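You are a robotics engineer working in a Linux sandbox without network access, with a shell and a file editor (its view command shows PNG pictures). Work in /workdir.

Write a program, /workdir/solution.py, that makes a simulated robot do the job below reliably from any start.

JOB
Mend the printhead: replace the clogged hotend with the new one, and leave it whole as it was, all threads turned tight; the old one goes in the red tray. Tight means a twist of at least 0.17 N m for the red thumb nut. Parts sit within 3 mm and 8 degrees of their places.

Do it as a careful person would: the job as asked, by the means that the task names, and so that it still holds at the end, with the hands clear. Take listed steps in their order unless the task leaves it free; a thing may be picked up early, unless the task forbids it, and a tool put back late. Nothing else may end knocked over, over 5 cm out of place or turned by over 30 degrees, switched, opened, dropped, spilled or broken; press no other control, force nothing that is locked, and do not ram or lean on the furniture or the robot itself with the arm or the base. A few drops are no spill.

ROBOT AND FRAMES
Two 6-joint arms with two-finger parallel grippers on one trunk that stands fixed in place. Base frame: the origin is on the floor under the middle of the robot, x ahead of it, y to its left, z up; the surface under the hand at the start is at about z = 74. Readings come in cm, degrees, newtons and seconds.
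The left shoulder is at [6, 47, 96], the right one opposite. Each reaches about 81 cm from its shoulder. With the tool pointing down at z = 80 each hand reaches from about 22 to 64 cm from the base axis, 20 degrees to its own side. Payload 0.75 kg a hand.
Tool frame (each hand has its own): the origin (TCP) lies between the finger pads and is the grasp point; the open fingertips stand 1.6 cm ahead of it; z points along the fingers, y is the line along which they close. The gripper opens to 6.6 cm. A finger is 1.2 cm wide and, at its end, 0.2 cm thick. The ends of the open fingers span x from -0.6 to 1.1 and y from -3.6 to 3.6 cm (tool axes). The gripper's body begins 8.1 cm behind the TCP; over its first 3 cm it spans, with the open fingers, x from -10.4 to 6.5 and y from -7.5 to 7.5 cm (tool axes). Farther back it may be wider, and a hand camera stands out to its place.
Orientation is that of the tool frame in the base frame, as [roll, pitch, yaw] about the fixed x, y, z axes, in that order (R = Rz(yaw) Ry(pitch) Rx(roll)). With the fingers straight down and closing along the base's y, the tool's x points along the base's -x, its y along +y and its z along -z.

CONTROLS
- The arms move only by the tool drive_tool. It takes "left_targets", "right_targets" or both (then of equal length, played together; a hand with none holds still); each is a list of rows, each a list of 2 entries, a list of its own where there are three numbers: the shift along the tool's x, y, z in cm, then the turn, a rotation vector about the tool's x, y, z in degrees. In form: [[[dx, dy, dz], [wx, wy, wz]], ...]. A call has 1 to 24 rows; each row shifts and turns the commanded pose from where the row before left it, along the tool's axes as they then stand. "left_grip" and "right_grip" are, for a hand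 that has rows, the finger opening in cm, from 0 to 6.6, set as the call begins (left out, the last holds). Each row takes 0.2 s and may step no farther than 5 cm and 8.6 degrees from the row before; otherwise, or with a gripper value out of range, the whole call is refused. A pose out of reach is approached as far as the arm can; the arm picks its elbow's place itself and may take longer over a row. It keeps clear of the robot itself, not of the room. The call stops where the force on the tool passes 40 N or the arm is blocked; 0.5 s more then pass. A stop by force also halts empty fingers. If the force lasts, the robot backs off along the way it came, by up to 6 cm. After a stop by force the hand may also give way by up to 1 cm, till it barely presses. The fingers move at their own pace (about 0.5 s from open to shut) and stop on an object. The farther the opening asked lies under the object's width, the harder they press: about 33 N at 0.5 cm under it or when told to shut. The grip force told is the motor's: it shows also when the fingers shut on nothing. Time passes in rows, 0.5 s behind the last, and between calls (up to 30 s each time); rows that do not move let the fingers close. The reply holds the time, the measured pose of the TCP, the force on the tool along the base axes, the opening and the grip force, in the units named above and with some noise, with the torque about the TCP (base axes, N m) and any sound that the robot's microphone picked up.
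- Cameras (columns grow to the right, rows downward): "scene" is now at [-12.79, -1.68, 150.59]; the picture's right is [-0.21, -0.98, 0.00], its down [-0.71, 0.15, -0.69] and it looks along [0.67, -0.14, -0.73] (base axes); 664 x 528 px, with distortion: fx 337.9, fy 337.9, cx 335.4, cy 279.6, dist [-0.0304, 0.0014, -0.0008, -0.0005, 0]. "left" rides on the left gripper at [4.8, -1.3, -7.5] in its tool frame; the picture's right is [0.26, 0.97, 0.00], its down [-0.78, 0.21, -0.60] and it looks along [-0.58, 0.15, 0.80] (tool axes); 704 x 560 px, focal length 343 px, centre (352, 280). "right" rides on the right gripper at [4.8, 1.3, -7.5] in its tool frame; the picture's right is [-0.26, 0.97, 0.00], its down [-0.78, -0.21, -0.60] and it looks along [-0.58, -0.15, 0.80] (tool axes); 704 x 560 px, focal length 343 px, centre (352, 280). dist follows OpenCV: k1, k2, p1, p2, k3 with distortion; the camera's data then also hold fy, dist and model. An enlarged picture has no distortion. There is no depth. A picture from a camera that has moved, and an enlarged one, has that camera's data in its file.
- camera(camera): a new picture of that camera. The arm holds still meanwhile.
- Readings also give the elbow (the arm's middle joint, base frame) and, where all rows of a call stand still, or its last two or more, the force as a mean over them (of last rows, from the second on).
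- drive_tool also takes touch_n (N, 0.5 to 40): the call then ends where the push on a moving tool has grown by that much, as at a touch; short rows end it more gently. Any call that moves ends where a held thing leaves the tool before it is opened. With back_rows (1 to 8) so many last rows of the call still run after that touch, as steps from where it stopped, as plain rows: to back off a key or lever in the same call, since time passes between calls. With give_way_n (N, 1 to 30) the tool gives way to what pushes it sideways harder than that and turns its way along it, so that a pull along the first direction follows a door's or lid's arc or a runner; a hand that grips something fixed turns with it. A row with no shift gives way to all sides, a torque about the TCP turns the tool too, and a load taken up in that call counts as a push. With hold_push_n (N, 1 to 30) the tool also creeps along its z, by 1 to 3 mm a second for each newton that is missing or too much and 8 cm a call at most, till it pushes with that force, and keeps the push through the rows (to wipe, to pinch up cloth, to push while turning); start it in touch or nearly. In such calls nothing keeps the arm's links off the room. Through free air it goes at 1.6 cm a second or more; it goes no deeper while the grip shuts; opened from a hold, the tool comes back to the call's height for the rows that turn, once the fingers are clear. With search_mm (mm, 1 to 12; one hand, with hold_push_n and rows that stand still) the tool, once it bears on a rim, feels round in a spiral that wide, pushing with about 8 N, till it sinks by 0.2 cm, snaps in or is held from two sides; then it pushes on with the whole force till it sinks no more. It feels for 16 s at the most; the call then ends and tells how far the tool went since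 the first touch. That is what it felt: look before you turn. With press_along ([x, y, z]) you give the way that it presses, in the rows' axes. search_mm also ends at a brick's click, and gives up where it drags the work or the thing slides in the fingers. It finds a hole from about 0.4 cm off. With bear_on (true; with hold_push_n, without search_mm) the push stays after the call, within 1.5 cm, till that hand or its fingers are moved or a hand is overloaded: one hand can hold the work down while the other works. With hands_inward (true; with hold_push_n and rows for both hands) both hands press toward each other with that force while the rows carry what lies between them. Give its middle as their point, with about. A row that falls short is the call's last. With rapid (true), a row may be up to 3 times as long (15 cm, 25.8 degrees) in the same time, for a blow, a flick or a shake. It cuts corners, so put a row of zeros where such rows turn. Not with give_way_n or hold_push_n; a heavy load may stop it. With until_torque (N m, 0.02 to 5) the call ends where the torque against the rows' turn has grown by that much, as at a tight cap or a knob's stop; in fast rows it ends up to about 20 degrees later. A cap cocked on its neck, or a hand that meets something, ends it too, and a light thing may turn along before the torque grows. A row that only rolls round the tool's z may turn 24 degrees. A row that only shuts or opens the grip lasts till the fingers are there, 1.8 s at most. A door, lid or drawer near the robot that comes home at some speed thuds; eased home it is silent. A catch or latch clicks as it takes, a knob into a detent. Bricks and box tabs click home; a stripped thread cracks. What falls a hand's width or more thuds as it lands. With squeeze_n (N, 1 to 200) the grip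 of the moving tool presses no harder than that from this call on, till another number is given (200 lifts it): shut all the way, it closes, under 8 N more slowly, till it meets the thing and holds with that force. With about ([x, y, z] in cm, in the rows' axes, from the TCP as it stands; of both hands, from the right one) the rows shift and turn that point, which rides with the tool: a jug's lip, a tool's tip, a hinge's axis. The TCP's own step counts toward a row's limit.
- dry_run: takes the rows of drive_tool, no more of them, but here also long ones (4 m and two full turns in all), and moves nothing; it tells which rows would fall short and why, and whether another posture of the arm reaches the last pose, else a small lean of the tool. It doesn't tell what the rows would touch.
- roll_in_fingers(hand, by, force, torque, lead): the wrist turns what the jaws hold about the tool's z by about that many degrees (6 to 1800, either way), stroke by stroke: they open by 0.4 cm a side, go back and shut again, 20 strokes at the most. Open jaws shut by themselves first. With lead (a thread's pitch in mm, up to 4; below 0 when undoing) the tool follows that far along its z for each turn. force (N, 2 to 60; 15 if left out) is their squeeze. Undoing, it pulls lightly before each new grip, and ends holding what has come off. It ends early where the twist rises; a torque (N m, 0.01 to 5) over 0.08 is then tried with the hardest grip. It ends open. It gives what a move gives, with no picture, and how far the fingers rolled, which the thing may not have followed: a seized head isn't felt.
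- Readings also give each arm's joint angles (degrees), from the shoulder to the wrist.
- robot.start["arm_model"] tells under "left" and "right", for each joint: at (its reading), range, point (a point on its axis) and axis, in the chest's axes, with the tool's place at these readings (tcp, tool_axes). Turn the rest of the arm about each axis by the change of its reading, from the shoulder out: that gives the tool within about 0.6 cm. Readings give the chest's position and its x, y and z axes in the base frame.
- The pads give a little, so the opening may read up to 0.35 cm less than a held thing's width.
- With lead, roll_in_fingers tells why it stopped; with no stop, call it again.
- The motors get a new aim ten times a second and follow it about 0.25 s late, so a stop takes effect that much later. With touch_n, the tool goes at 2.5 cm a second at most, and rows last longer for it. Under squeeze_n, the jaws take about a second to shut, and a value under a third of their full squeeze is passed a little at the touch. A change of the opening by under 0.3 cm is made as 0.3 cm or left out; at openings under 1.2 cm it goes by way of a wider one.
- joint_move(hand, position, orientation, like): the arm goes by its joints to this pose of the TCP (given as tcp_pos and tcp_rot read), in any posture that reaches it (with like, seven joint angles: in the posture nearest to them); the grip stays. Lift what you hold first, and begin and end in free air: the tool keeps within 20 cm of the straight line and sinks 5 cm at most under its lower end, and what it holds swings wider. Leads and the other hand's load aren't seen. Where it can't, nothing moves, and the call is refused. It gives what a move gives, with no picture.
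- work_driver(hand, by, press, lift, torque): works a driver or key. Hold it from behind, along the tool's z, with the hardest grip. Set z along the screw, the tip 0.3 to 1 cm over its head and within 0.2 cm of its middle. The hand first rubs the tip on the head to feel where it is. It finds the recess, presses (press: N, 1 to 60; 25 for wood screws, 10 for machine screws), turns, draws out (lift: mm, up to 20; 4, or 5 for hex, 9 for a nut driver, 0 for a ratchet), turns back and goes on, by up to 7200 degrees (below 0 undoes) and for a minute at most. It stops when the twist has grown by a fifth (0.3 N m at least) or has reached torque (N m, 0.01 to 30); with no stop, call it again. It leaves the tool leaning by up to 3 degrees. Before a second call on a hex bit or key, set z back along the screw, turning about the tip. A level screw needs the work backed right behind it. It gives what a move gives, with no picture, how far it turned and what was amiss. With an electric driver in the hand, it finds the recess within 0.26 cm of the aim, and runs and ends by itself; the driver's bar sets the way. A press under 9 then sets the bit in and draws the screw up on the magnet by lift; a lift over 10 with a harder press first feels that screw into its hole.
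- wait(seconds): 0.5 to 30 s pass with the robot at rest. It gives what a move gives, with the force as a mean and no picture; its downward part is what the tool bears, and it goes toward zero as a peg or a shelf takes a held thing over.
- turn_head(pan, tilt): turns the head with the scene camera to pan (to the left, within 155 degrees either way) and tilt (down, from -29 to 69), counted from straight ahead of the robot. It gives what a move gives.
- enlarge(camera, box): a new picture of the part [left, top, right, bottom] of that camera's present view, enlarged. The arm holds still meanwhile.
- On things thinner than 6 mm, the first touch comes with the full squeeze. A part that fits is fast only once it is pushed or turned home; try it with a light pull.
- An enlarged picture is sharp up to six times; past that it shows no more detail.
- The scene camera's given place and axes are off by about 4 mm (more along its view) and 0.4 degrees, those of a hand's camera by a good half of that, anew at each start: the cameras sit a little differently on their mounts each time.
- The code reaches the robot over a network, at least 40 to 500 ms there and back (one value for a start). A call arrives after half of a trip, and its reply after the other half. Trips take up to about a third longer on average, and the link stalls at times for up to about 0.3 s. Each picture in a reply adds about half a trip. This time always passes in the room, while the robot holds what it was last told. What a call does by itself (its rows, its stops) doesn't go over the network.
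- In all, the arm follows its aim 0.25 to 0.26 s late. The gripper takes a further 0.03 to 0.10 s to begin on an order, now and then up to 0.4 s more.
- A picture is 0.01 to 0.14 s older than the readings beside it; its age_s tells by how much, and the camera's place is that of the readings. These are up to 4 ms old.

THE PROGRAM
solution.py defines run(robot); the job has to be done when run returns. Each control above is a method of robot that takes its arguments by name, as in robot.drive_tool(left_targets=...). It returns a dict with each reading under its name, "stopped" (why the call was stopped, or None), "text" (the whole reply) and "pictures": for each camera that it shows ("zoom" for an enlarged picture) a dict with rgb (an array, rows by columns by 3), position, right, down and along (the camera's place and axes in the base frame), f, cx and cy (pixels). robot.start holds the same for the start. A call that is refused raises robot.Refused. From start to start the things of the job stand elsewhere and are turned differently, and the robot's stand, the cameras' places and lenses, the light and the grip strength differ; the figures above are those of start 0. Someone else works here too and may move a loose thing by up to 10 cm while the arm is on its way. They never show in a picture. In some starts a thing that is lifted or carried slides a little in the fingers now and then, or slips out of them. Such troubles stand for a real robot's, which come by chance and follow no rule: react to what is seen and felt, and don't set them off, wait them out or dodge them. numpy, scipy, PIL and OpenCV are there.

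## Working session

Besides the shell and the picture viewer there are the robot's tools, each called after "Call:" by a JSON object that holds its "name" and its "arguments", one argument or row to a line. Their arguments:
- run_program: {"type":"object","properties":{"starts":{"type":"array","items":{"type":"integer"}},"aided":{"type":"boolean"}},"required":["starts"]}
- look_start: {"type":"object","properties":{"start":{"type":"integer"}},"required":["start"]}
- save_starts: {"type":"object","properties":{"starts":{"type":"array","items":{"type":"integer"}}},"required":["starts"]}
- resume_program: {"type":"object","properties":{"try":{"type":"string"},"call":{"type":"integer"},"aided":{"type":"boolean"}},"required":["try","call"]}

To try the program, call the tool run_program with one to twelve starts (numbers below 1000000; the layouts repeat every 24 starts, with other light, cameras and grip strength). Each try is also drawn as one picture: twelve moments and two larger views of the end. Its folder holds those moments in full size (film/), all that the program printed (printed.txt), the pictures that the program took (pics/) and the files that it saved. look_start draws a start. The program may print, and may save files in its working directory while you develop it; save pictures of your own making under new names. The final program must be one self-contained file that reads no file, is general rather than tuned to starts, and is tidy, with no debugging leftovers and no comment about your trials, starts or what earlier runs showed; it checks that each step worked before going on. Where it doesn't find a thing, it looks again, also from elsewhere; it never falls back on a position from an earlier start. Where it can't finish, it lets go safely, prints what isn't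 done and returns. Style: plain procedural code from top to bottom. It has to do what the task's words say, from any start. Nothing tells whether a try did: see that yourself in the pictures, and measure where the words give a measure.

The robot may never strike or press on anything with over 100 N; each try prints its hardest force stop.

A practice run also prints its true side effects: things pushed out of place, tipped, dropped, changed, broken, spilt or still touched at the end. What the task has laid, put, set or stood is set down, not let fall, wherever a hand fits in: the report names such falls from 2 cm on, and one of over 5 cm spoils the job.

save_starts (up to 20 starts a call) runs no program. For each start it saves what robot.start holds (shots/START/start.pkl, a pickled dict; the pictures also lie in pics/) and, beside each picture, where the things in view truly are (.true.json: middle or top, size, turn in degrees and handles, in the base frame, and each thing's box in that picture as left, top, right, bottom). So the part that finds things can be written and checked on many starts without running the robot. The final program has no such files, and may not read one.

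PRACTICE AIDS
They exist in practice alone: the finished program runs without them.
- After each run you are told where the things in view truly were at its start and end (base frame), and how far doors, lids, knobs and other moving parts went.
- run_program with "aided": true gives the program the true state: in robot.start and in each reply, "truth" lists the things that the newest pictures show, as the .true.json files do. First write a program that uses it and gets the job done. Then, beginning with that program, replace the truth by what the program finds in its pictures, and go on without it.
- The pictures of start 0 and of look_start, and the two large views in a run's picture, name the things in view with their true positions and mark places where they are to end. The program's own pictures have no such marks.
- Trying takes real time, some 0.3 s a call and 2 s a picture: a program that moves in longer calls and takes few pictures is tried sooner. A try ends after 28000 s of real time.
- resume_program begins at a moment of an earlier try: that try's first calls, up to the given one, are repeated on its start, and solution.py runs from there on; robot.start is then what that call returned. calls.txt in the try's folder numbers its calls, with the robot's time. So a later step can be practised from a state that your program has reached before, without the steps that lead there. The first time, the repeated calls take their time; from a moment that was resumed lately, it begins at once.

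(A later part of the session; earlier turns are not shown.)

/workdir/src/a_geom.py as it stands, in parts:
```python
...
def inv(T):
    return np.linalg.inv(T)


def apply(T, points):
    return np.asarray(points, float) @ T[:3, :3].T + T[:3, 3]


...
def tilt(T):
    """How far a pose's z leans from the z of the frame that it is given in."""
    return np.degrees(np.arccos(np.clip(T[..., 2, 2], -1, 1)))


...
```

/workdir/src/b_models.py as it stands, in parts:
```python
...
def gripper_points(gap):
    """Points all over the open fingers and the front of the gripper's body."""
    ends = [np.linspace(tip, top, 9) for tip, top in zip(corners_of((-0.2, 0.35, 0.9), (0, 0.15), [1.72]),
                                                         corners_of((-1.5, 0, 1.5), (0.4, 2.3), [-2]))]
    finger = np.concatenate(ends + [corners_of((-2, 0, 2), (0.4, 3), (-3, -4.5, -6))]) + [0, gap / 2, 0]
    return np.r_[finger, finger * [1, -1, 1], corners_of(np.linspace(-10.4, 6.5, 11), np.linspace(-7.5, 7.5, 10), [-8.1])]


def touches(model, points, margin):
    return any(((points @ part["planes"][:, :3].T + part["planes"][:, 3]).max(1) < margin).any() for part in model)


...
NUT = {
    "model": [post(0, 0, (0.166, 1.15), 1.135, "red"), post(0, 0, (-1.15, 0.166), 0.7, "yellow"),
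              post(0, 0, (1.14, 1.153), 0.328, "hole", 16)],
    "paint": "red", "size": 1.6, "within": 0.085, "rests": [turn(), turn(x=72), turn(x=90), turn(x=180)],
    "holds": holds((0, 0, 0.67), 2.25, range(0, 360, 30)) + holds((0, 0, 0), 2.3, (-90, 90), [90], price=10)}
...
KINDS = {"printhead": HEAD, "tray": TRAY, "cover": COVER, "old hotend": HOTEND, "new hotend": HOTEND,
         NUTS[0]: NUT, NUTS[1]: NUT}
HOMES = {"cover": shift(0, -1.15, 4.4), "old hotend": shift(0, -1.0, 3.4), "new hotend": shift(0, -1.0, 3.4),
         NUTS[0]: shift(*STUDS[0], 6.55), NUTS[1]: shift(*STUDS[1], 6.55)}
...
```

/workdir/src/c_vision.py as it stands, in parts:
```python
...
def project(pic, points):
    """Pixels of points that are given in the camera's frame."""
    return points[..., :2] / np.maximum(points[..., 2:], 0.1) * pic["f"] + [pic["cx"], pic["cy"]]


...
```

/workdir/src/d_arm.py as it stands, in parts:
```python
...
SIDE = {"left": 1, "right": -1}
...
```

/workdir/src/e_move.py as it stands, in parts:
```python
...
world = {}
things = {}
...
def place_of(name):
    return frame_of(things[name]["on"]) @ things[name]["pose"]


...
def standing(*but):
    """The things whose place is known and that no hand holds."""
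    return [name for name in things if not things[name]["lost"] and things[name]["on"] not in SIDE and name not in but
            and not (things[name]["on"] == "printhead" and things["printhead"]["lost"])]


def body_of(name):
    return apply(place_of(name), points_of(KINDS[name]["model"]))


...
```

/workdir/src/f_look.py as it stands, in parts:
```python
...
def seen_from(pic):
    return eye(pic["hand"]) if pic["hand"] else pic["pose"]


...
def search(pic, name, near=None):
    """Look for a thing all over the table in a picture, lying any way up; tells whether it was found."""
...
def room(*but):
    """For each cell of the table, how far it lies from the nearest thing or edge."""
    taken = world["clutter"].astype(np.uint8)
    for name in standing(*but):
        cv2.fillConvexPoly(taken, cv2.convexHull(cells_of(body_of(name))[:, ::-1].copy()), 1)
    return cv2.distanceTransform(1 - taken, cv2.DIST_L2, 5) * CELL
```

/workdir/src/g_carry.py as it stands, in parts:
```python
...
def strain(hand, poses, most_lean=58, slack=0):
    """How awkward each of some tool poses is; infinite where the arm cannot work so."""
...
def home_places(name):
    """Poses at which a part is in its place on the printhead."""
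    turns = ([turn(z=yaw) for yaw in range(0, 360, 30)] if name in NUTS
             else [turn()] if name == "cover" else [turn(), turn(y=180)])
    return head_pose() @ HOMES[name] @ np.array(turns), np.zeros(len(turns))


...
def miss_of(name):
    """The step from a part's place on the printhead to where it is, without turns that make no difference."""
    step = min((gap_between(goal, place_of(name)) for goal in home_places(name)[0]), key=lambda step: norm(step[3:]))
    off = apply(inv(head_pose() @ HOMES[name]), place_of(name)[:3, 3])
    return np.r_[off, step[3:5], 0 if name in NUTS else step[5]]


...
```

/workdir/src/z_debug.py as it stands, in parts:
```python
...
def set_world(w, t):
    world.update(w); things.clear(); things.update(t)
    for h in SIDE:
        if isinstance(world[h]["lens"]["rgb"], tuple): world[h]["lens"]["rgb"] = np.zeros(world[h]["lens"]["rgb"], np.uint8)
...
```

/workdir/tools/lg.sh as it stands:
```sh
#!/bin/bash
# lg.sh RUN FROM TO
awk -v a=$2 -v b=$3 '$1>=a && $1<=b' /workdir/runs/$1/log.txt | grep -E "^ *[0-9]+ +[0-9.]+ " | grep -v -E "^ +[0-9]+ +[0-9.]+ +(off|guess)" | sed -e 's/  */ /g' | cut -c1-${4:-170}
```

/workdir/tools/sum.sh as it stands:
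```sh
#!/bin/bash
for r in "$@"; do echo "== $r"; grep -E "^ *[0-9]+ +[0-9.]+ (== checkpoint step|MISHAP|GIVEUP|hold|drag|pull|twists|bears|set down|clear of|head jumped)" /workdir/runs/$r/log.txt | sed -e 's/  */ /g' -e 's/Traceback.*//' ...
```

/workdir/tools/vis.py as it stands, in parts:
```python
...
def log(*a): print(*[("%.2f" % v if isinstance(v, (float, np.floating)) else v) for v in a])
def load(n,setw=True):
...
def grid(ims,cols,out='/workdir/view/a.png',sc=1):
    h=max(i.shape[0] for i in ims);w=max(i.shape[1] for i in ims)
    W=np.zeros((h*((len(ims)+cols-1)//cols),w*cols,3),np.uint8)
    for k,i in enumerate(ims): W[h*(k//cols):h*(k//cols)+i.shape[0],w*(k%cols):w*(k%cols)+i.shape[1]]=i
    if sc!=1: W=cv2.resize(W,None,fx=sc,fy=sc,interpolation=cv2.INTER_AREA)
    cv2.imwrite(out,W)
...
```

View /workdir/runs/023_start28/film.png

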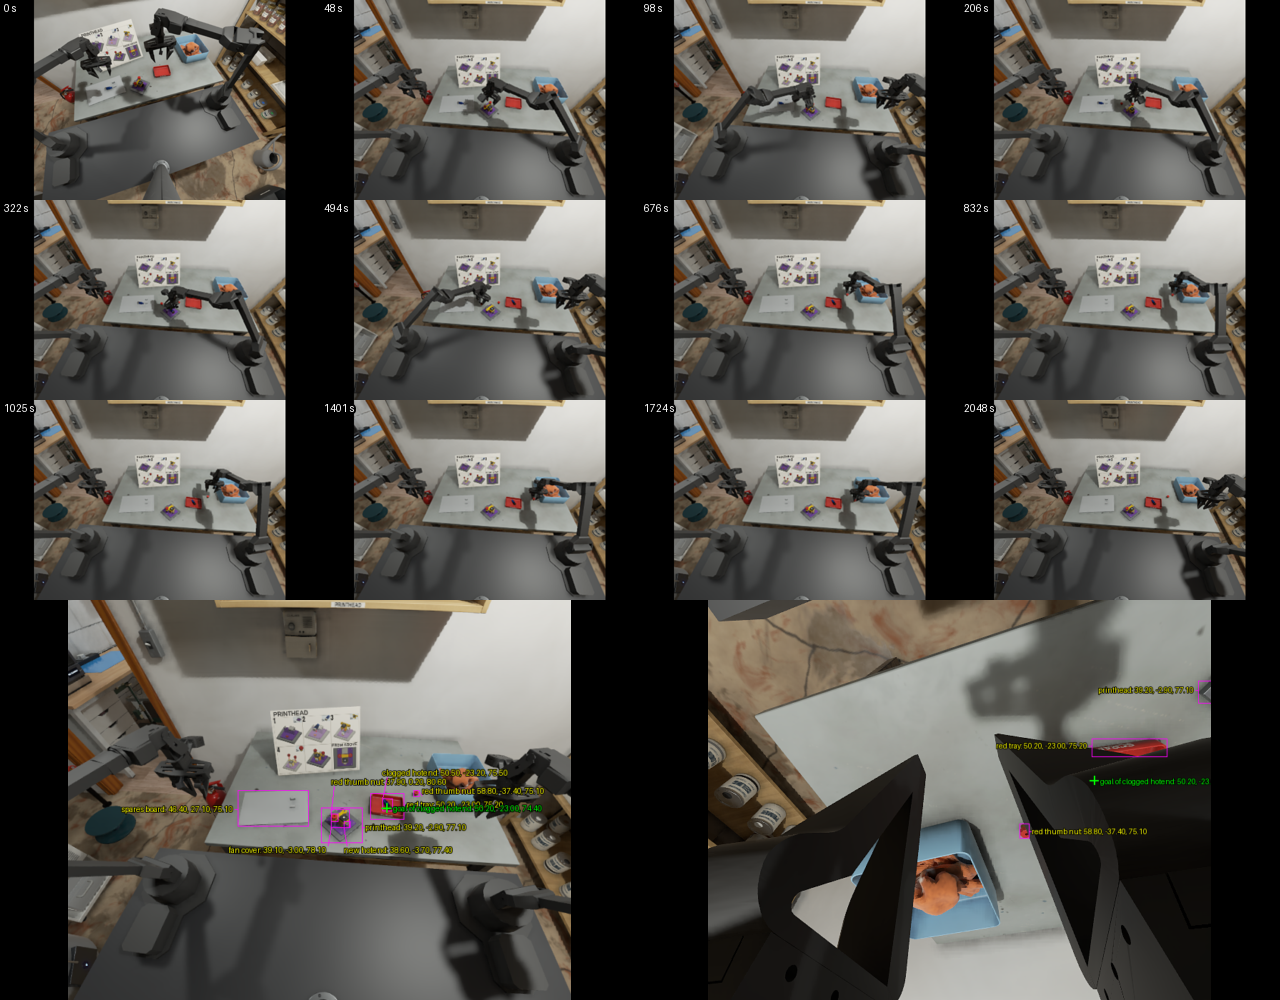

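```bash
cd /workdir && cat tools/vis.py | head -70; cat > /tmp/d1.py <<'EOF'
exec(open('/workdir/tools/vis.py').read())
n,c,w,t=pickle.load(open('/workdir/runs/023_start28/ck_step10.pkl','rb'))
set_world(w,t)
name='second nut'
for k in things: print(k,things[k]['on'],place_of(k)[:3,3], miss_of(k) if k in HOMES else '')
goals,costs=home_places(name)
hold=[h for h in NUT['holds'] if abs(tilt(h['pose'])-180)<1][0]
for g in goals:
    T=g@hold['pose']
    pts=apply(T,gripper_points(3.25))
    print([strain(h,T[None],3)[0].round(2) for h in SIDE],[n for n in standing(name) if touches(KINDS[n]['model'],apply(inv(place_of(n)),pts),0.2)])
free=room(name)
img=np.dstack([np.clip(free*20,0,255)]*3).astype(np.uint8); img[world['clutter']]=(0,0,255)
img=cv2.resize(img[::-1,::-1],None,fx=3,fy=3,interpolation=cv2.INTER_NEAREST)
d,pic=load('023_start28/p001',False)[:2] if 0 else (None,None)
cv2.imwrite('/workdir/view/a.png',img); print(world['edge'])
EOF
python3 /tmp/d1.py
```

```text
import sys,pickle,numpy as np,cv2,glob
for f in sorted(glob.glob('/workdir/src/[a-z]_*.py')): exec(compile(open(f).read(),f,'exec'))
def log(*a): print(*[("%.2f" % v if isinstance(v, (float, np.floating)) else v) for v in a])
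def load(n,setw=True):
    d=pickle.load(open(n if n.endswith('.pkl') else glob.glob('/workdir/runs/'+n+'.pkl')[0],'rb'))
    p=dict(d['pic'])
    if 'png' in p: p['rgb']=cv2.imdecode(p.pop('png'),1)
    if 'hand' not in p: p['hand']=d['hand'] if d['hand'] in SIDE else None
    if setw:
        w=d['world']
        for h in SIDE: w[h].setdefault('lens',dict(rgb=(560,704,3),f=342.9,cx=352,cy=280))
        set_world(w,d.get('things',{}))
    return d,prepare(p)
def draw(pic,items,out=None,sc=1,gamma=0.8,creases=False):
    im=((pic['rgb'][:,:,::-1]/255.)**gamma*255).astype(np.uint8).copy()
    if sc!=1: im=cv2.resize(im,None,fx=sc,fy=sc,interpolation=cv2.INTER_CUBIC)
    for model,T,others in items:
        P,n,i,o=outline(pic,model,T,others,4,creases or model is HOTEND['model'])
        if not len(P): continue
        u=project(pic,apply(T,P)); off,cl=find_edges(pic,u,n,i,o,4)
        for a,b,c in zip(u,off,cl):
            cv2.circle(im,tuple(np.round((a+0.5)*sc*16-8).astype(int)),14,(0,255,0) if abs(b)<1.5 and c>0.12 else (255,255,0) if c>0.12 else (255,0,255),-1,cv2.LINE_AA,4)
    if out: cv2.imwrite(out,im)
    return im
def draw_things(pic,names=None,**k):
    names=names or [n for n in things if not things[n]['lost']]
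    it=[]
    for n in names:
        T=inv(seen_from(pic))@place_of(n); o=all_but(pic,n)
        if n=='printhead': o=o+[(KINDS[m]['model'],T@things[m]['pose']) for m in on_printhead()]
        it.append((KINDS[n]['model'],T,o))
    return draw(pic,it,**k)
def wire(pic,model,T,im=None,col=(0,255,0)):
    if im is None: im=((pic['rgb'][:,:,::-1]/255.)**0.7*255).astype(np.uint8).copy()
    eye=np.r_[inv(T)[:3,3],1]
    for p in model:
        e=p['edges']; fr=np.c_[e[:,6:10]@eye>0,e[:,10:14]@eye>0]; e=e[fr.any(1) if len(e)<=18 else fr[:,0]!=fr[:,1]]
        for x in e:
            X=apply(T,x[:6].reshape(2,3))
            if (X[:,2]>0.5).all():
                u=project(pic,X); cv2.line(im,tuple((u[0]*16).astype(int)),tuple((u[1]*16).astype(int)),col,1,cv2.LINE_AA,4)
    return im
def grid(ims,cols,out='/workdir/view/a.png',sc=1):
    h=max(i.shape[0] for i in ims);w=max(i.shape[1] for i in ims)
    W=np.zeros((h*((len(ims)+cols-1)//cols),w*cols,3),np.uint8)
    for k,i in enumerate(ims): W[h*(k//cols):h*(k//cols)+i.shape[0],w*(k%cols):w*(k%cols)+i.shape[1]]=i
    if sc!=1: W=cv2.resize(W,None,fx=sc,fy=sc,interpolation=cv2.INTER_AREA)
    cv2.imwrite(out,W)
def truth_of(s):
    import json
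    t=json.load(open('/workdir/shots/%d/pics/000_scene.true.json'%(s%24)))
    return t['things'] if isinstance(t,dict) else t
def fresh():
    things.clear()
    for name in KINDS: things[name]={"on":"printhead","pose":HOMES.get(name,np.eye(4)),"lost":False}
    for name in ("tray","new hotend"): things[name]["on"]="table"
    for name in ("printhead","tray","new hotend"): things[name].update(pose=np.eye(4),lost=True)
def load_ck(run,name):
    n,c,w,t=pickle.load(open(glob.glob('/workdir/runs/%s*/ck_%s.pkl'%(run,name))[0],'rb')); set_world(w,t)
printhead printhead [39.07 -2.59 74.  ] 
tray table [ 50.33 -22.71  74.  ] 
cover printhead [38.32 -3.35 78.38] [-0.04  0.09 -0.02  1.14  0.34  0.14]
old hotend table [ 50.62 -22.91  75.39] [ 22.2   -6.34  -2.01   3.93  18.32 -23.27]
new hotend printhead [38.5  -3.4  77.43] [0.12 0.02 0.03 0.69 0.29 2.61]
first nut printhead [37.68  0.53 80.65] [-0.02  0.04  0.1   0.    0.    0.  ]
second nut table [49.01 -9.71 75.27] [ 9.05  0.03 -5.28  0.    0.    0.  ]
[np.float64(inf), np.float64(0.37)] []
[np.float64(inf), np.float64(0.16)] []
[np.float64(inf), np.float64(0.04)] []
[np.float64(inf), np.float64(0.0)] ['cover']
[np.float64(inf), np.float64(0.04)] []
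[np.float64(inf), np.float64(0.16)] []
[np.float64(inf), np.float64(0.35)] []
[np.float64(inf), np.float64(0.63)] []
[np.float64(inf), np.float64(0.99)] []
[np.float64(inf), np.float64(inf)] []
[np.float64(inf), np.float64(1.01)] []
[np.float64(inf), np.float64(0.65)] ['cover']
27.0
```

View /workdir/view/a.png

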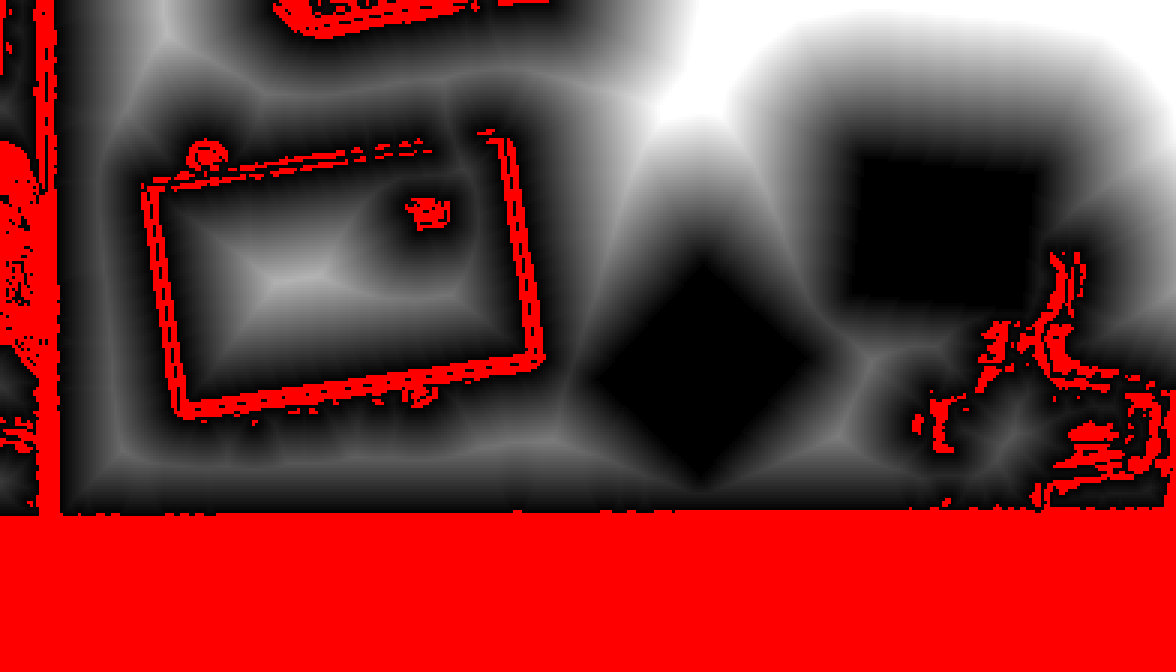

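```bash
cd /workdir && cat > tools/tr.py <<'EOF'
# tr.py RUN NAME : truth of a thing through the pictures of a run (only when it changes)
import sys,pickle,glob,numpy as np
last=None
for f in sorted(glob.glob('/workdir/runs/%s/p*.pkl'%sys.argv[1])):
    d=pickle.load(open(f,'rb'))
    for t in d['truth'] or []:
        if t['name']==sys.argv[2] and 'centre' in t:
            v=np.r_[t['centre'],t['yaw']/10]
            if last is None or np.abs(v-last).max()>0.15: print(f[-8:-4],t['centre'],t['yaw'],{k:v for k,v in t.items() if k not in('name','centre','yaw','box')})
            last=v
EOF
python3 tools/tr.py 023_start28 "new hotend" | head -20; tools/lg.sh 023_start28 192 203 200; python3 - <<'EOF'
import json
for s in range(24):
    t=json.load(open('/workdir/shots/%d/pics/000_scene.true.json'%s)); t=t['things'] if isinstance(t,dict) else t
    print(s,[(x['name'][:14],x['centre'][:2],x.get('size'),x['yaw']) for x in t if 'centre' in x and x['name'] not in('printhead','new hotend','fan cover','red thumb nut','clogged hotend','red tray','spares board','orange t-shirt')])
EOF
```

```text
p001 [46.0, 24.2, 75.7] 175.0 {'size': [2.2, 6.1, 2.2], 'tilt': 0, 'foot_top_z': [74.6, 76.8]}
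p047 [50.5, 24.5, 75.7] -47.0 {'size': [2.2, 6.1, 2.2], 'tilt': 162, 'foot_top_z': [74.3, 77.1]}
p048 [51.9, 24.1, 75.7] -74.0 {'size': [2.2, 6.1, 2.2], 'tilt': 162, 'foot_top_z': [74.3, 77.1]}
p051 [52.1, 24.6, 78.3] -74.0 {'size': [2.2, 6.1, 2.2], 'tilt': 161, 'foot_top_z': [76.9, 79.8]}
p052 [38.9, -2.9, 81.9] 138.0 {'size': [2.2, 6.1, 2.2], 'tilt': 177, 'foot_top_z': [80.7, 83.1]}
p053 [38.6, -3.7, 79.1] 138.0 {'size': [2.2, 6.1, 2.2], 'tilt': 179, 'foot_top_z': [78.0, 80.2]}
p054 [38.7, -3.9, 77.6] 140.0 {'size': [2.2, 6.1, 2.2], 'tilt': 175, 'foot_top_z': [76.2, 79.0]}
p055 [38.7, -3.8, 77.4] 140.0 {'size': [2.2, 6.1, 2.2], 'tilt': 180, 'foot_top_z': [76.3, 78.5]}
 192 343.0 [p046]
 192 343.0 measure old hotend table 0.77 innov [ 0.34 -0.02 0.03 -0.17 18.4 -0.24] [ 50.62 -22.91 75.39]
 192 343.0 == checkpoint step7 cpu 12 put the old hotend in the tray
 193 345.5 r 6 pos [ 50.56 -22.65 88.97] spin 3 F [1.8, 0.4, -3.5] Tz 0.03 gap 3.14 0N 
 194 348.2 r 10 pos [ 27.85 -42.17 102.32] spin 11 F [4.8, 0.6, 2.9] Tz -0.02 gap 3.14 0N 
 195 351.2 l 11 {'left_grip': 6.6} pos [41.17 25.71 82.73] spin 0 F [-6.2, 3.4, 0.3] Tz 0.06 gap 6.59 0N 
 196 351.2 [p047]
 196 351.2 measure new hotend table 0.86 innov [ 0.01 0. 0.01 -0.06 -0.31 0.08] [49.65 24.76 75.63]
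 196 351.2 MISHAP the new hotend is not where it was Traceback (most recent call last):
 197 353.6 l 1 pos [41.28 25.68 82.77] spin -0 F [-1.7, 0.1, -0.6] Tz 0.02 gap 6.59 0N 
 198 354.5 l 1 {'left_grip': 6.59} pos [41.28 25.68 82.77] spin -0 F [-0.7, 1.2, -1.4] Tz 0.05 gap 6.59 0N 
 199 356.2 l 5 pos [42.06 25.26 86.43] spin 0 F [1.6, -1.1, -4.3] Tz -0.02 gap 6.59 0N 
 199 356.2 hold new hotend left 2.10 2.18 lean 9.08 5.13 [38.44 -3.53 77.4 ] tilt 4.06 0.00
 200 359.5 l 13 {'left_grip': 6.6} pos [50.33 23.89 82.36] spin 81 F [-7.9, 4.0, 0.9] Tz 0.02 gap 6.59 0N 
 201 359.5 [p048]
 201 359.5 measure new hotend table 0.10 innov [-0.07 0.89 -0.07 1.01 2.24 0.5 ] [49.18 24. 75.53]
 201 359.5 measure new hotend table 0.86 innov [ 0. 0. 0. -0.08 -0.01 -0.01] [51.65 24.58 75.3 ]
 201 359.5 hold new hotend left 2.10 13.82 lean 30.03 13.48 [38.44 -3.53 77.4 ] tilt 16.58 0.00
 202 364.0 l 7 {'left_grip': 6.6} pos [52.56 20.9 81.74] spin 51 F [-10.8, 8.5, 2.0] Tz -0.04 gap 6.59 0N 
 203 364.0 [p049]
 203 364.0 measure new hotend table 0.97 innov [ 0.03 0.16 0.33 0.98 -1.35 0.1 ] [51.51 24.46 75.61]
0 []
1 []
2 [('printhead leaf', [70.6, 0.1], [42.0, 19.3, 26.5], -94.0)]
3 [('printhead leaf', [73.0, 14.7], [42.0, 19.3, 26.5], -104.0)]
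4 []
5 []
6 [('printhead leaf', [70.6, 3.8], [42.0, 19.3, 26.5], -93.0)]
7 []
8 []
9 []
10 []
11 []
12 []
13 [('printhead leaf', [71.3, -9.6], [42.0, 19.3, 26.5], -84.0)]
14 []
15 []
16 []
17 [('printhead leaf', [80.3, 8.9], [42.0, 19.3, 26.5], -94.0)]
18 [('printhead leaf', [70.8, 2.3], [42.0, 19.3, 26.5], -97.0)]
19 []
20 [('printhead leaf', [76.8, 16.7], [42.0, 19.3, 26.5], -95.0)]
21 [('printhead leaf', [72.6, 9.5], [42.0, 19.3, 26.5], -87.0)]
22 []
23 []
```

```bash
cd /workdir && cat > /tmp/d2.py <<'EOF'
exec(open('/workdir/tools/vis.py').read())
ims=[]
def crop(n):
    d,pic=load(n)
    u=project(pic,apply(inv(seen_from(pic)),body_of('new hotend'))); c=(u.min(0)+u.max(0))/2; h=np.ptp(u,axis=0).max()*0.6
    im=((pic['rgb'][:,:,::-1]/255.)**0.7*255).astype(np.uint8)
    s=420/(2*h); M=np.array([[s,0,210-s*c[0]],[0,s,210-s*c[1]]])
    im=cv2.warpAffine(im,M,(420,420),flags=cv2.INTER_CUBIC); cv2.putText(im,n+' tilt %s'%[t.get('tilt') for t in d['truth'] if t['name']=='new hotend' and 'centre' in t],(4,16),0,0.5,(0,255,0),1); return im
import re
def pics(run):
    L=open('/workdir/runs/%s/log.txt'%run).read().split('\n'); out=[];p=None
    for l in L:
        m=re.search(r'\[(p\d+)\]',l)
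        if m: p=m.group(1)
        if 'measure new hotend' in l and p not in out: out.append(p)
    return out
for r in ('023_start28','023_start26','023_start21'):
    ps=pics(r); print(r,ps)
    k=2 if r.endswith('28') else 0
    ims+=[crop(r+'/'+p) for p in (ps[k+1],ps[k+2],ps[-1])]
grid(ims,3)
EOF
python3 /tmp/d2.py
```

```text
023_start28 ['p047', 'p048', 'p049', 'p050', 'p051', 'p052', 'p053', 'p054', 'p055']
023_start26 ['p047', 'p048', 'p049', 'p050', 'p051', 'p052', 'p053', 'p054']
023_start21 ['p052', 'p053', 'p054', 'p055', 'p056', 'p057', 'p058', 'p059', 'p060']
```

View /workdir/view/a.png

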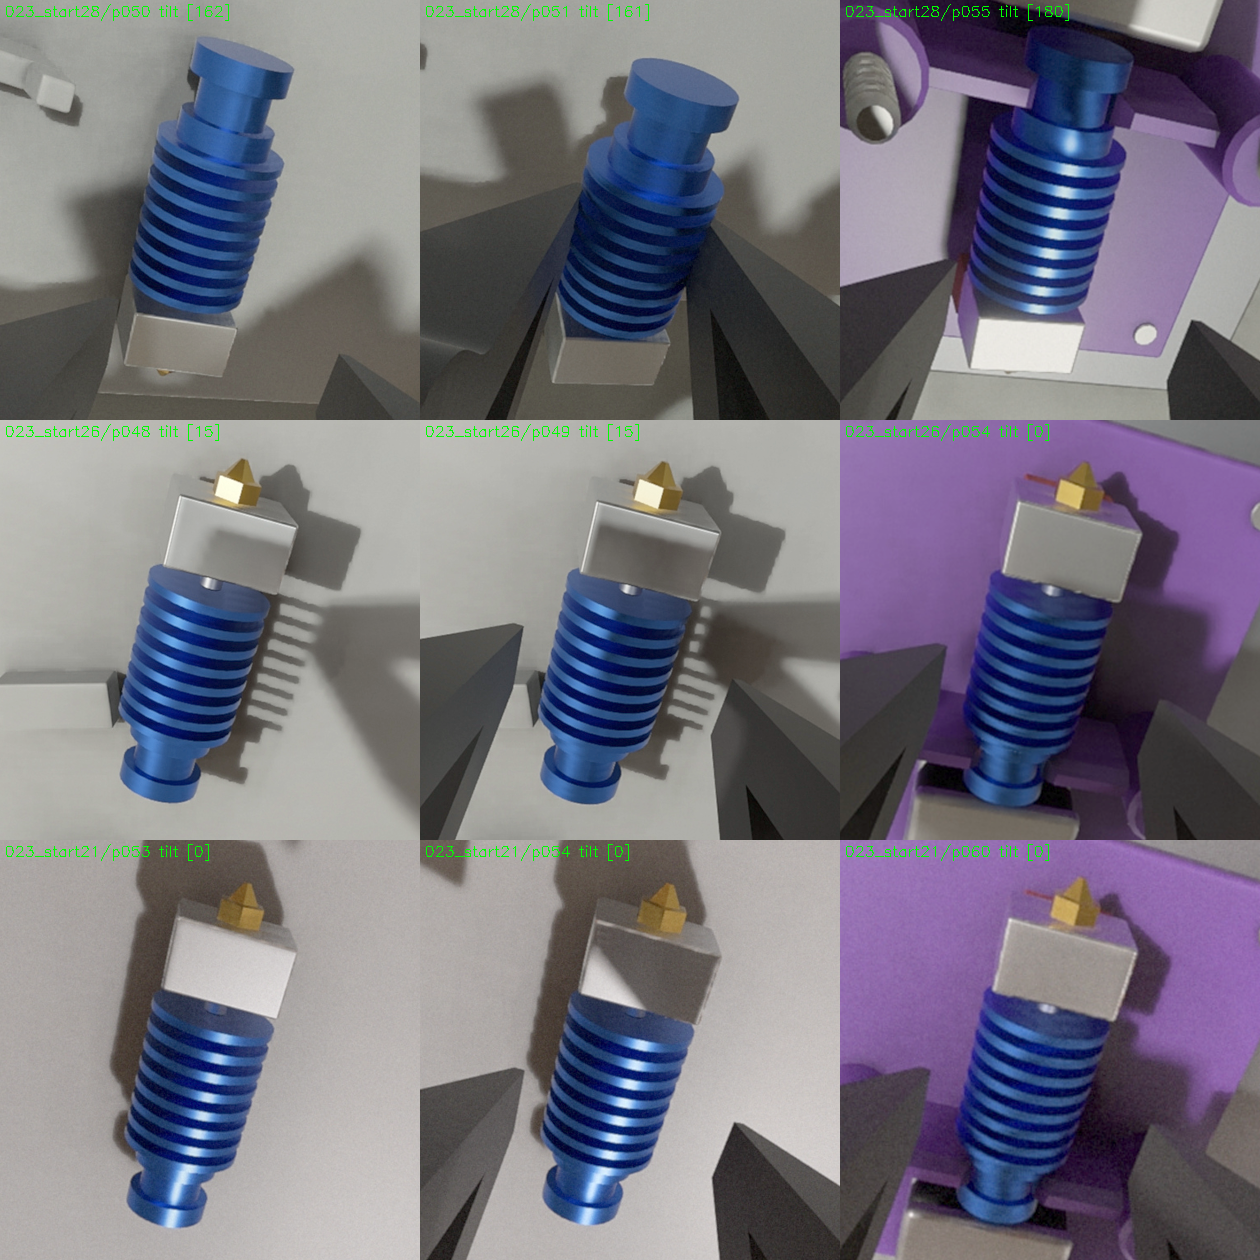

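```bash
cd /workdir && tools/lg.sh 023_start28 262 290 190 | grep -v "^ *[0-9]* [0-9.]* \[p" ; tools/sum.sh 023_start21 023_start29 023_start26
```

```text
 262 443.5 measure printhead printhead 0.92 innov [ 0.03 0.03 0.03 -0.11 0.32 -0. ] [39.18 -2.8 74.03]
 262 443.5 measure cover printhead 0.93 innov [-0.02 0. -0.01 0.61 0.21 0.03] ('home', [-0.04, 0.09, -0.02, 1.14, 0.34, 0.14])
 262 443.5 == checkpoint step9 cpu 19 fit the cover
 262 443.5 hold first nut left 2.25 0.76 lean 0.00 0.00 [37.78 0.27 80.55] tilt 0.00 0.00
 263 445.9 r 5 pos [38.37 -3.77 88.97] spin 5 F [0.3, 2.2, -4.1] Tz -0.03 gap 4.45 0N 
 264 448.8 r 11 pos [ 27.63 -42.07 102.08] spin 11 F [4.5, 0.1, 1.5] Tz -0.03 gap 4.45 0N 
 265 453.0 l 17 {'left_grip': 6.6} pos [45.79 5.39 82. ] spin 15 F [-7.7, 9.1, -0.2] Tz 0.02 gap 6.59 0N 
 266 453.9 l 1 {'left_grip': 6.6} pos [46.8 5.42 83.57] spin 14 F [10.9, -11.4, -1.1] Tz -0.01 gap 6.59 0N 
 267 453.9 measure first nut table 0.97 innov [ 0.24 0.15 -0.1 -0. 0. -0. ] [46.72 5.53 75.09]
 268 455.8 l 3 {'left_grip': 3.25} pos [46.66 5.49 79.69] spin 13 F [1.0, -0.1, 1.9] Tz -0.03 gap 3.20 0N 
 269 455.8 measure first nut table 0.94 innov [-0.05 -0.02 0.03 -0. 0. -0. ] [46.67 5.51 75.12]
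 270 458.0 l 5 pos [46.63 5.52 76.89] spin 14 F [-1.1, 0.4, 2.1] Tz -0.02 gap 3.20 0N 
 271 459.3 l 1 {'squeeze_n': 22, 'left_grip': 0.0} pos [46.56 5.57 76.61] spin 14 F [2.8, -2.7, 6.9] Tz -0.04 gap 2.21 19N 
 272 460.6 l 3 pos [46.73 5.42 77.84] spin 14 F [5.9, -5.4, -4.6] Tz -0.04 gap 2.21 19N 
 273 462.3 l 4 pos [46.64 5.52 79.93] spin 14 F [9.8, -10.1, -3.4] Tz -0.01 gap 2.21 19N 
 274 462.3 measure first nut left 0.90 innov [ 0.16 -0.06 -0.34 -0. -0. -0. ] [46.93 5.42 78.11]
 275 464.4 l 4 pos [46.59 5.53 85.07] spin 14 F [1.6, -1.3, -3.8] Tz 0.02 gap 2.21 19N 
 276 466.3 l 5 pos [37.56 0.15 85.53] spin 14 F [1.0, -0.9, -3.2] Tz -0.02 gap 2.21 19N 
 277 468.4 l 7 pos [37.59 0.17 85.54] spin 162 F [3.4, -6.4, -3.5] Tz 0.04 gap 2.21 19N 
 278 468.4 measure printhead printhead 0.98 innov [ 0.08 -0.02 -0.04 -0.02 -0.35 0.03] [39.23 -2.88 73.96]
 278 468.4 measure first nut left 0.86 innov [-0.06 0.02 0.05 0. -0. 0. ] ('home', [-0.39, -0.04, 3.26, -0.93, 0.95, -179.61])
 278 468.4 MISHAP the first nut has shifted in the fingers Traceback (most recent call last):
 279 470.5 l 4 pos [37.6 0.2 87.52] spin 163 F [2.1, -2.2, -4.6] Tz -0.03 gap 2.21 19N 
 280 474.9 l 18 pos [46.51 5.52 84.8 ] spin 45 F [-10.1, 10.1, -0.5] Tz 0.00 gap 2.21 19N 
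 281 476.2 l 3 pos [46.23 5.56 80.32] spin 43 F [0.1, -0.4, 1.4] Tz 0.02 gap 2.21 19N 
 282 476.2 measure first nut left 0.88 innov [ 0.07 -0.02 -0.09 0. -0. 0. ] [46.56 5.58 78.38]
 283 477.9 l 3 pos [46.11 5.61 78.25] spin 43 F [-5.5, 5.0, 1.9] Tz -0.01 gap 2.21 19N 
 284 479.4 l 4 pos [46.09 5.53 77.17] spin 44 F [-8.1, 9.1, 2.0] Tz -0.05 gap 2.21 19N 
 285 480.8 l 3 pos [46.17 5.45 76.69] spin 44 F [-8.4, 8.1, 2.8] Tz -0.04 gap 2.21 19N 
 285 480.8 set down at [-0.02 -0.01 -0.33]
 286 481.7 l 1 {'left_grip': 3.25} pos [46.2 5.4 76.53] spin 44 F [-7.6, 8.4, 1.3] Tz -0.01 gap 3.20 0N 
 287 483.4 l 5 pos [46.24 5.37 79.98] spin 44 F [2.1, -1.5, -3.8] Tz -0.01 gap 3.20 0N 
 288 483.4 measure first nut table 0.93 innov [-0.15 0. 0.32 -0. 0. 0. ] [46.32 5.5 75.14]
 288 483.4 hold first nut left 2.25 0.63 lean 0.00 0.00 [37.79 0.26 80.55] tilt 0.00 0.00
 289 485.2 l 3 pos [46.28 5.33 83.62] spin 44 F [1.7, -1.9, -4.1] Tz 0.02 gap 3.20 0N 
 290 487.1 l 6 {'left_grip': 6.6} pos [46.23 5.59 83.67] spin 14 F [12.2, -12.0, -2.7] Tz -0.01 gap 6.59 0N 
== 023_start21
 5 5.7  step1 cpu 2 find the things
 14 20.3  step2 cpu 2 get the right hand ready
 24 37.0  step3 cpu 3 get the left hand ready
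 24 37.0 drag left 3.47 lean 8.00 by [-6. 3. 0.] clear 4.30 1.55 3.57
 84 136.3 head jumped [-0.11 -0.09 0.01 0.02 -0.03 1.14]
 88 144.3 pull 0.87
 89 144.3 clear of stud 1.38 0.93
 97 155.5 set down at [-0.07 0.12 -0.19]
 100 158.1  step4 cpu 6 take off the first nut
 144 241.7 pull 0.85
 145 241.7 clear of stud 1.45 0.99
 152 252.2 set down at [ 0.04 -0.08 -0.22]
 155 254.9  step5 cpu 9 take off the second nut
 155 254.9 hold cover left 3.47 2.31 lean 0.00 0.00 [31.5 10.5 76.55] tilt 0.00 0.00
 173 275.8 set down at [ 0.04 0.01 -0.01]
 176 278.4  step6 cpu 10 take off the cover
 180 285.8 hold old hotend left 2.10 5.39 lean 8.00 8.00 [31.5 -7. 75.09] tilt 0.00 0.00
 198 312.8 set down at [ 0.13 -0.2 -0.06]
 201 315.3 hold old hotend right 2.10 0.46 lean 6.70 0.00 [ 43.21 -15.43 75.49] tilt 6.70 0.00
 222 342.9 set down at [ 0.09 0.24 -0.08]
 225 346.3  step7 cpu 15 put the old hotend in the tray
 229 354.4 hold new hotend left 2.10 0.90 lean 0.19 0.13 [44.17 11.52 77.4 ] tilt 0.23 0.00
 259 396.1  step8 cpu 23 fit the new hotend
 259 396.1 hold cover left 3.47 0.11 lean 0.31 0.00 [43.98 11.55 78.4 ] tilt 0.31 0.00
 285 423.3  step9 cpu 24 fit the cover
 285 423.3 hold first nut left 2.25 0.09 lean 0.00 0.00 [46.54 14.57 80.55] tilt 0.00 0.00
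 300 440.9 MISHAP the first nut has shifted in the fingers 
 307 452.0 set down at [ 0.19 -0.1 -0.04]
 310 454.6 hold first nut left 2.25 0.30 lean 0.00 0.00 [46.58 14.56 80.55] tilt 0.00 0.00
 332 479.5 bears at [ 0.02 0.05 0.5 -0.28 -0.06 0. ]
 334 484.4 pull 0.07
 339 491.0 head jumped [-0.14 -0.09 -0.01 0.1 0.02 1.35]
 352 516.5 head jumped [-0.03 0.12 0.01 0.03 0.03 -1.3 ]
 397 572.7 twists [-0.01 0.03 0.19 0.36]
 400 575.8  step10 cpu 29 tighten the first nut
 400 575.8 hold second nut left 2.25 0.01 lean 0.00 0.00 [46.5 8.56 80.55] tilt 0.00 0.00
 422 601.3 bears at [-0.1 -0.05 0.67 0.02 0.02 0. ]
 424 606.2 pull 0.28
 425 607.9 pull 0.37
 430 615.1 head jumped [ 0.02 -0.28 -0. -0.78 0.55 -1.82]
 475 688.0 twists [0. 0.14 0.25 0.36]
 478 690.7  step11 cpu 31 tighten the second nut
 478 690.7 drag left 3.47 lean 8.00 by [ 5.52 -3.52 0. ] clear 0.75 0.75 0.21
 491 709.7  step12 cpu 32 put the printhead back
 499 717.3  step13 cpu 33 check the tray
== 023_start29
 5 5.8  step1 cpu 1 find the things
 14 20.4  step2 cpu 2 get the right hand ready
 24 37.8  step3 cpu 3 get the left hand ready
 24 37.8 drag left 3.00 lean 0.00 by [-6. 1. 0.] clear 3.00 2.40 3.23
 79 135.5 pull 0.86
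 80 135.5 clear of stud 1.26 0.85
 88 147.1 set down at [ 0.2 -0.01 0.56]
 91 149.8  step4 cpu 7 take off the first nut
 132 231.1 pull 1.08
 133 231.1 clear of stud 1.55 0.98
 140 241.6 set down at [ 0.14 -0.12 0.41]
 143 244.2  step5 cpu 10 take off the second nut
 143 244.2 hold cover left 3.47 3.06 lean 0.00 0.00 [49. 40.5 76.55] tilt 0.00 0.00
 161 267.0 set down at [ 0.44 -0.05 0.69]
 164 269.6  step6 cpu 10 take off the cover
 168 277.1 hold old hotend left 2.10 6.50 lean 8.00 8.00 [39. -2. 75.09] tilt 0.00 0.00
 187 305.4 set down at [ 0.15 -0.02 -0.15]
 190 308.0 hold old hotend right 2.10 1.61 lean 8.03 8.66 [ 53.98 -11.55 75.49] tilt 3.32 0.00
 213 338.8 set down at [ 0.14 -0.03 0.04]
 216 341.4  step7 cpu 16 put the old hotend in the tray
 220 350.3 hold new hotend left 2.10 1.21 lean 5.50 9.00 [43.92 10.78 77.4 ] tilt 14.30 0.00
 271 408.2  step8 cpu 22 fit the new hotend
 271 408.2 hold cover left 3.47 0.11 lean 0.17 0.00 [43.73 10.86 78.4 ] tilt 0.17 0.00
 284 425.0 MISHAP the cover slipped out of the fingers 
 293 436.0 hold cover left 3.47 11.04 lean 31.45 24.00 [43.73 10.86 78.4 ] tilt 55.45 0.00
 324 473.6  step9 cpu 29 fit the cover
 324 473.6 hold first nut left 2.25 0.00 lean 0.00 0.00 [47.07 13.12 80.55] tilt 0.00 0.00
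 328 477.4 MISHAP the first nut is not where it was 
 331 481.5 hold first nut left 2.25 31.33 lean 36.09 52.00 [46.5 28. 75.15] tilt 88.09 0.00
 350 508.6 set down at [ 0.35 -0.22 0.56]
 353 511.2 hold first nut left 2.25 0.00 lean 0.00 0.00 [47.07 13.12 80.55] tilt 0.00 0.00
 373 536.8 bears at [0.03 0.05 0.6 0.24 0.3 0. ]
 375 541.7 pull -0.03
 434 623.6 twists [-0.04 -0.02 0.18 0.32]
 437 626.2  step10 cpu 33 tighten the first nut
 437 626.2 hold second nut left 2.25 0.00 lean 0.00 0.00 [45.14 7.24 80.55] tilt 0.00 0.00
 459 652.5 bears at [ 0.06 0.09 0.69 -0.07 0.19 0. ]
 461 657.3 pull 0.07
 521 742.6 twists [0.03 0.02 0.15 0.29]
 524 745.2  step11 cpu 36 tighten the second nut
 524 745.2 drag left 3.00 lean 0.00 by [ 5.9 -1.52 0. ] clear 2.75 2.70 0.18
 538 763.9  step12 cpu 37 put the printhead back
 546 772.4  step13 cpu 37 check the tray
== 023_start26
 5 6.0  step1 cpu 1 find the things
 13 22.8  step2 cpu 2 get the right hand ready
 23 42.4  step3 cpu 3 get the left hand ready
 23 42.4 drag left 3.00 lean 0.00 by [-4. 3. 0.] clear 4.75 3.30 2.59
 78 151.9 pull 0.95
 79 151.9 clear of stud 1.47 0.93
 87 166.0 set down at [-0.01 0.09 -0.17]
 90 169.1  step4 cpu 7 take off the first nut
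 134 265.0 pull 0.77
 135 265.0 clear of stud 1.33 1.00
 142 277.7 set down at [-0.02 0.02 -0.21]
 145 280.8  step5 cpu 10 take off the second nut
 145 280.8 hold cover left 3.47 2.48 lean 0.00 0.00 [59. 30.5 76.55] tilt 0.00 0.00
 163 308.0 set down at [ 0.09 -0.06 -0.04]
 166 311.1  step6 cpu 11 take off the cover
 170 320.3 hold old hotend left 2.10 16.90 lean 32.00 32.00 [45.42 -9.32 75.49] tilt 0.00 0.00
 191 354.9 set down at [ 0.14 -0.12 -0.04]
 194 357.7  step7 cpu 13 put the old hotend in the tray
 198 367.4 hold new hotend left 2.10 0.79 lean 9.01 4.66 [44.22 11.42 77.4 ] tilt 13.67 0.00
 227 407.2  step8 cpu 18 fit the new hotend
 227 407.2 hold cover left 3.47 0.08 lean 0.28 0.00 [44.03 11.47 78.4 ] tilt 0.28 0.00
 257 448.1  step9 cpu 19 fit the cover
 257 448.1 hold first nut left 2.25 0.04 lean 0.00 0.00 [47.03 14.11 80.55] tilt 0.00 0.00
 283 481.9 bears at [-0.07 -0.06 0.41 -0.09 -0.35 0. ]
 285 487.5 pull 0.17
 286 489.3 pull 0.29
 291 497.2 head jumped [-0.27 -0.29 0.02 -0.09 -0.03 3.07]
 352 596.6 twists [-0.02 0.04 0.25 0.3 ]
 355 599.8  step10 cpu 23 tighten the first nut
 355 599.8 hold second nut left 2.25 0.10 lean 0.00 0.00 [46.01 8.51 80.55] tilt 0.00 0.00
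 381 634.5 bears at [-0.01 -0.02 0.56 0.15 -0.04 0. ]
 383 640.0 pull 0.30
 384 641.8 pull 0.51
 389 649.9 head jumped [-0.02 -0.21 -0.03 -0.34 0.03 -1.2 ]
 431 732.0 twists [-0.03 -0.06 0.19 0.36]
 434 735.1  step11 cpu 27 tighten the second nut
 434 735.1 drag left 3.00 lean 0.00 by [ 3.67 -2.94 0. ] clear 2.75 2.75 0.05
 447 753.7  step12 cpu 28 put the printhead back
 455 764.0  step13 cpu 28 check the tray
```

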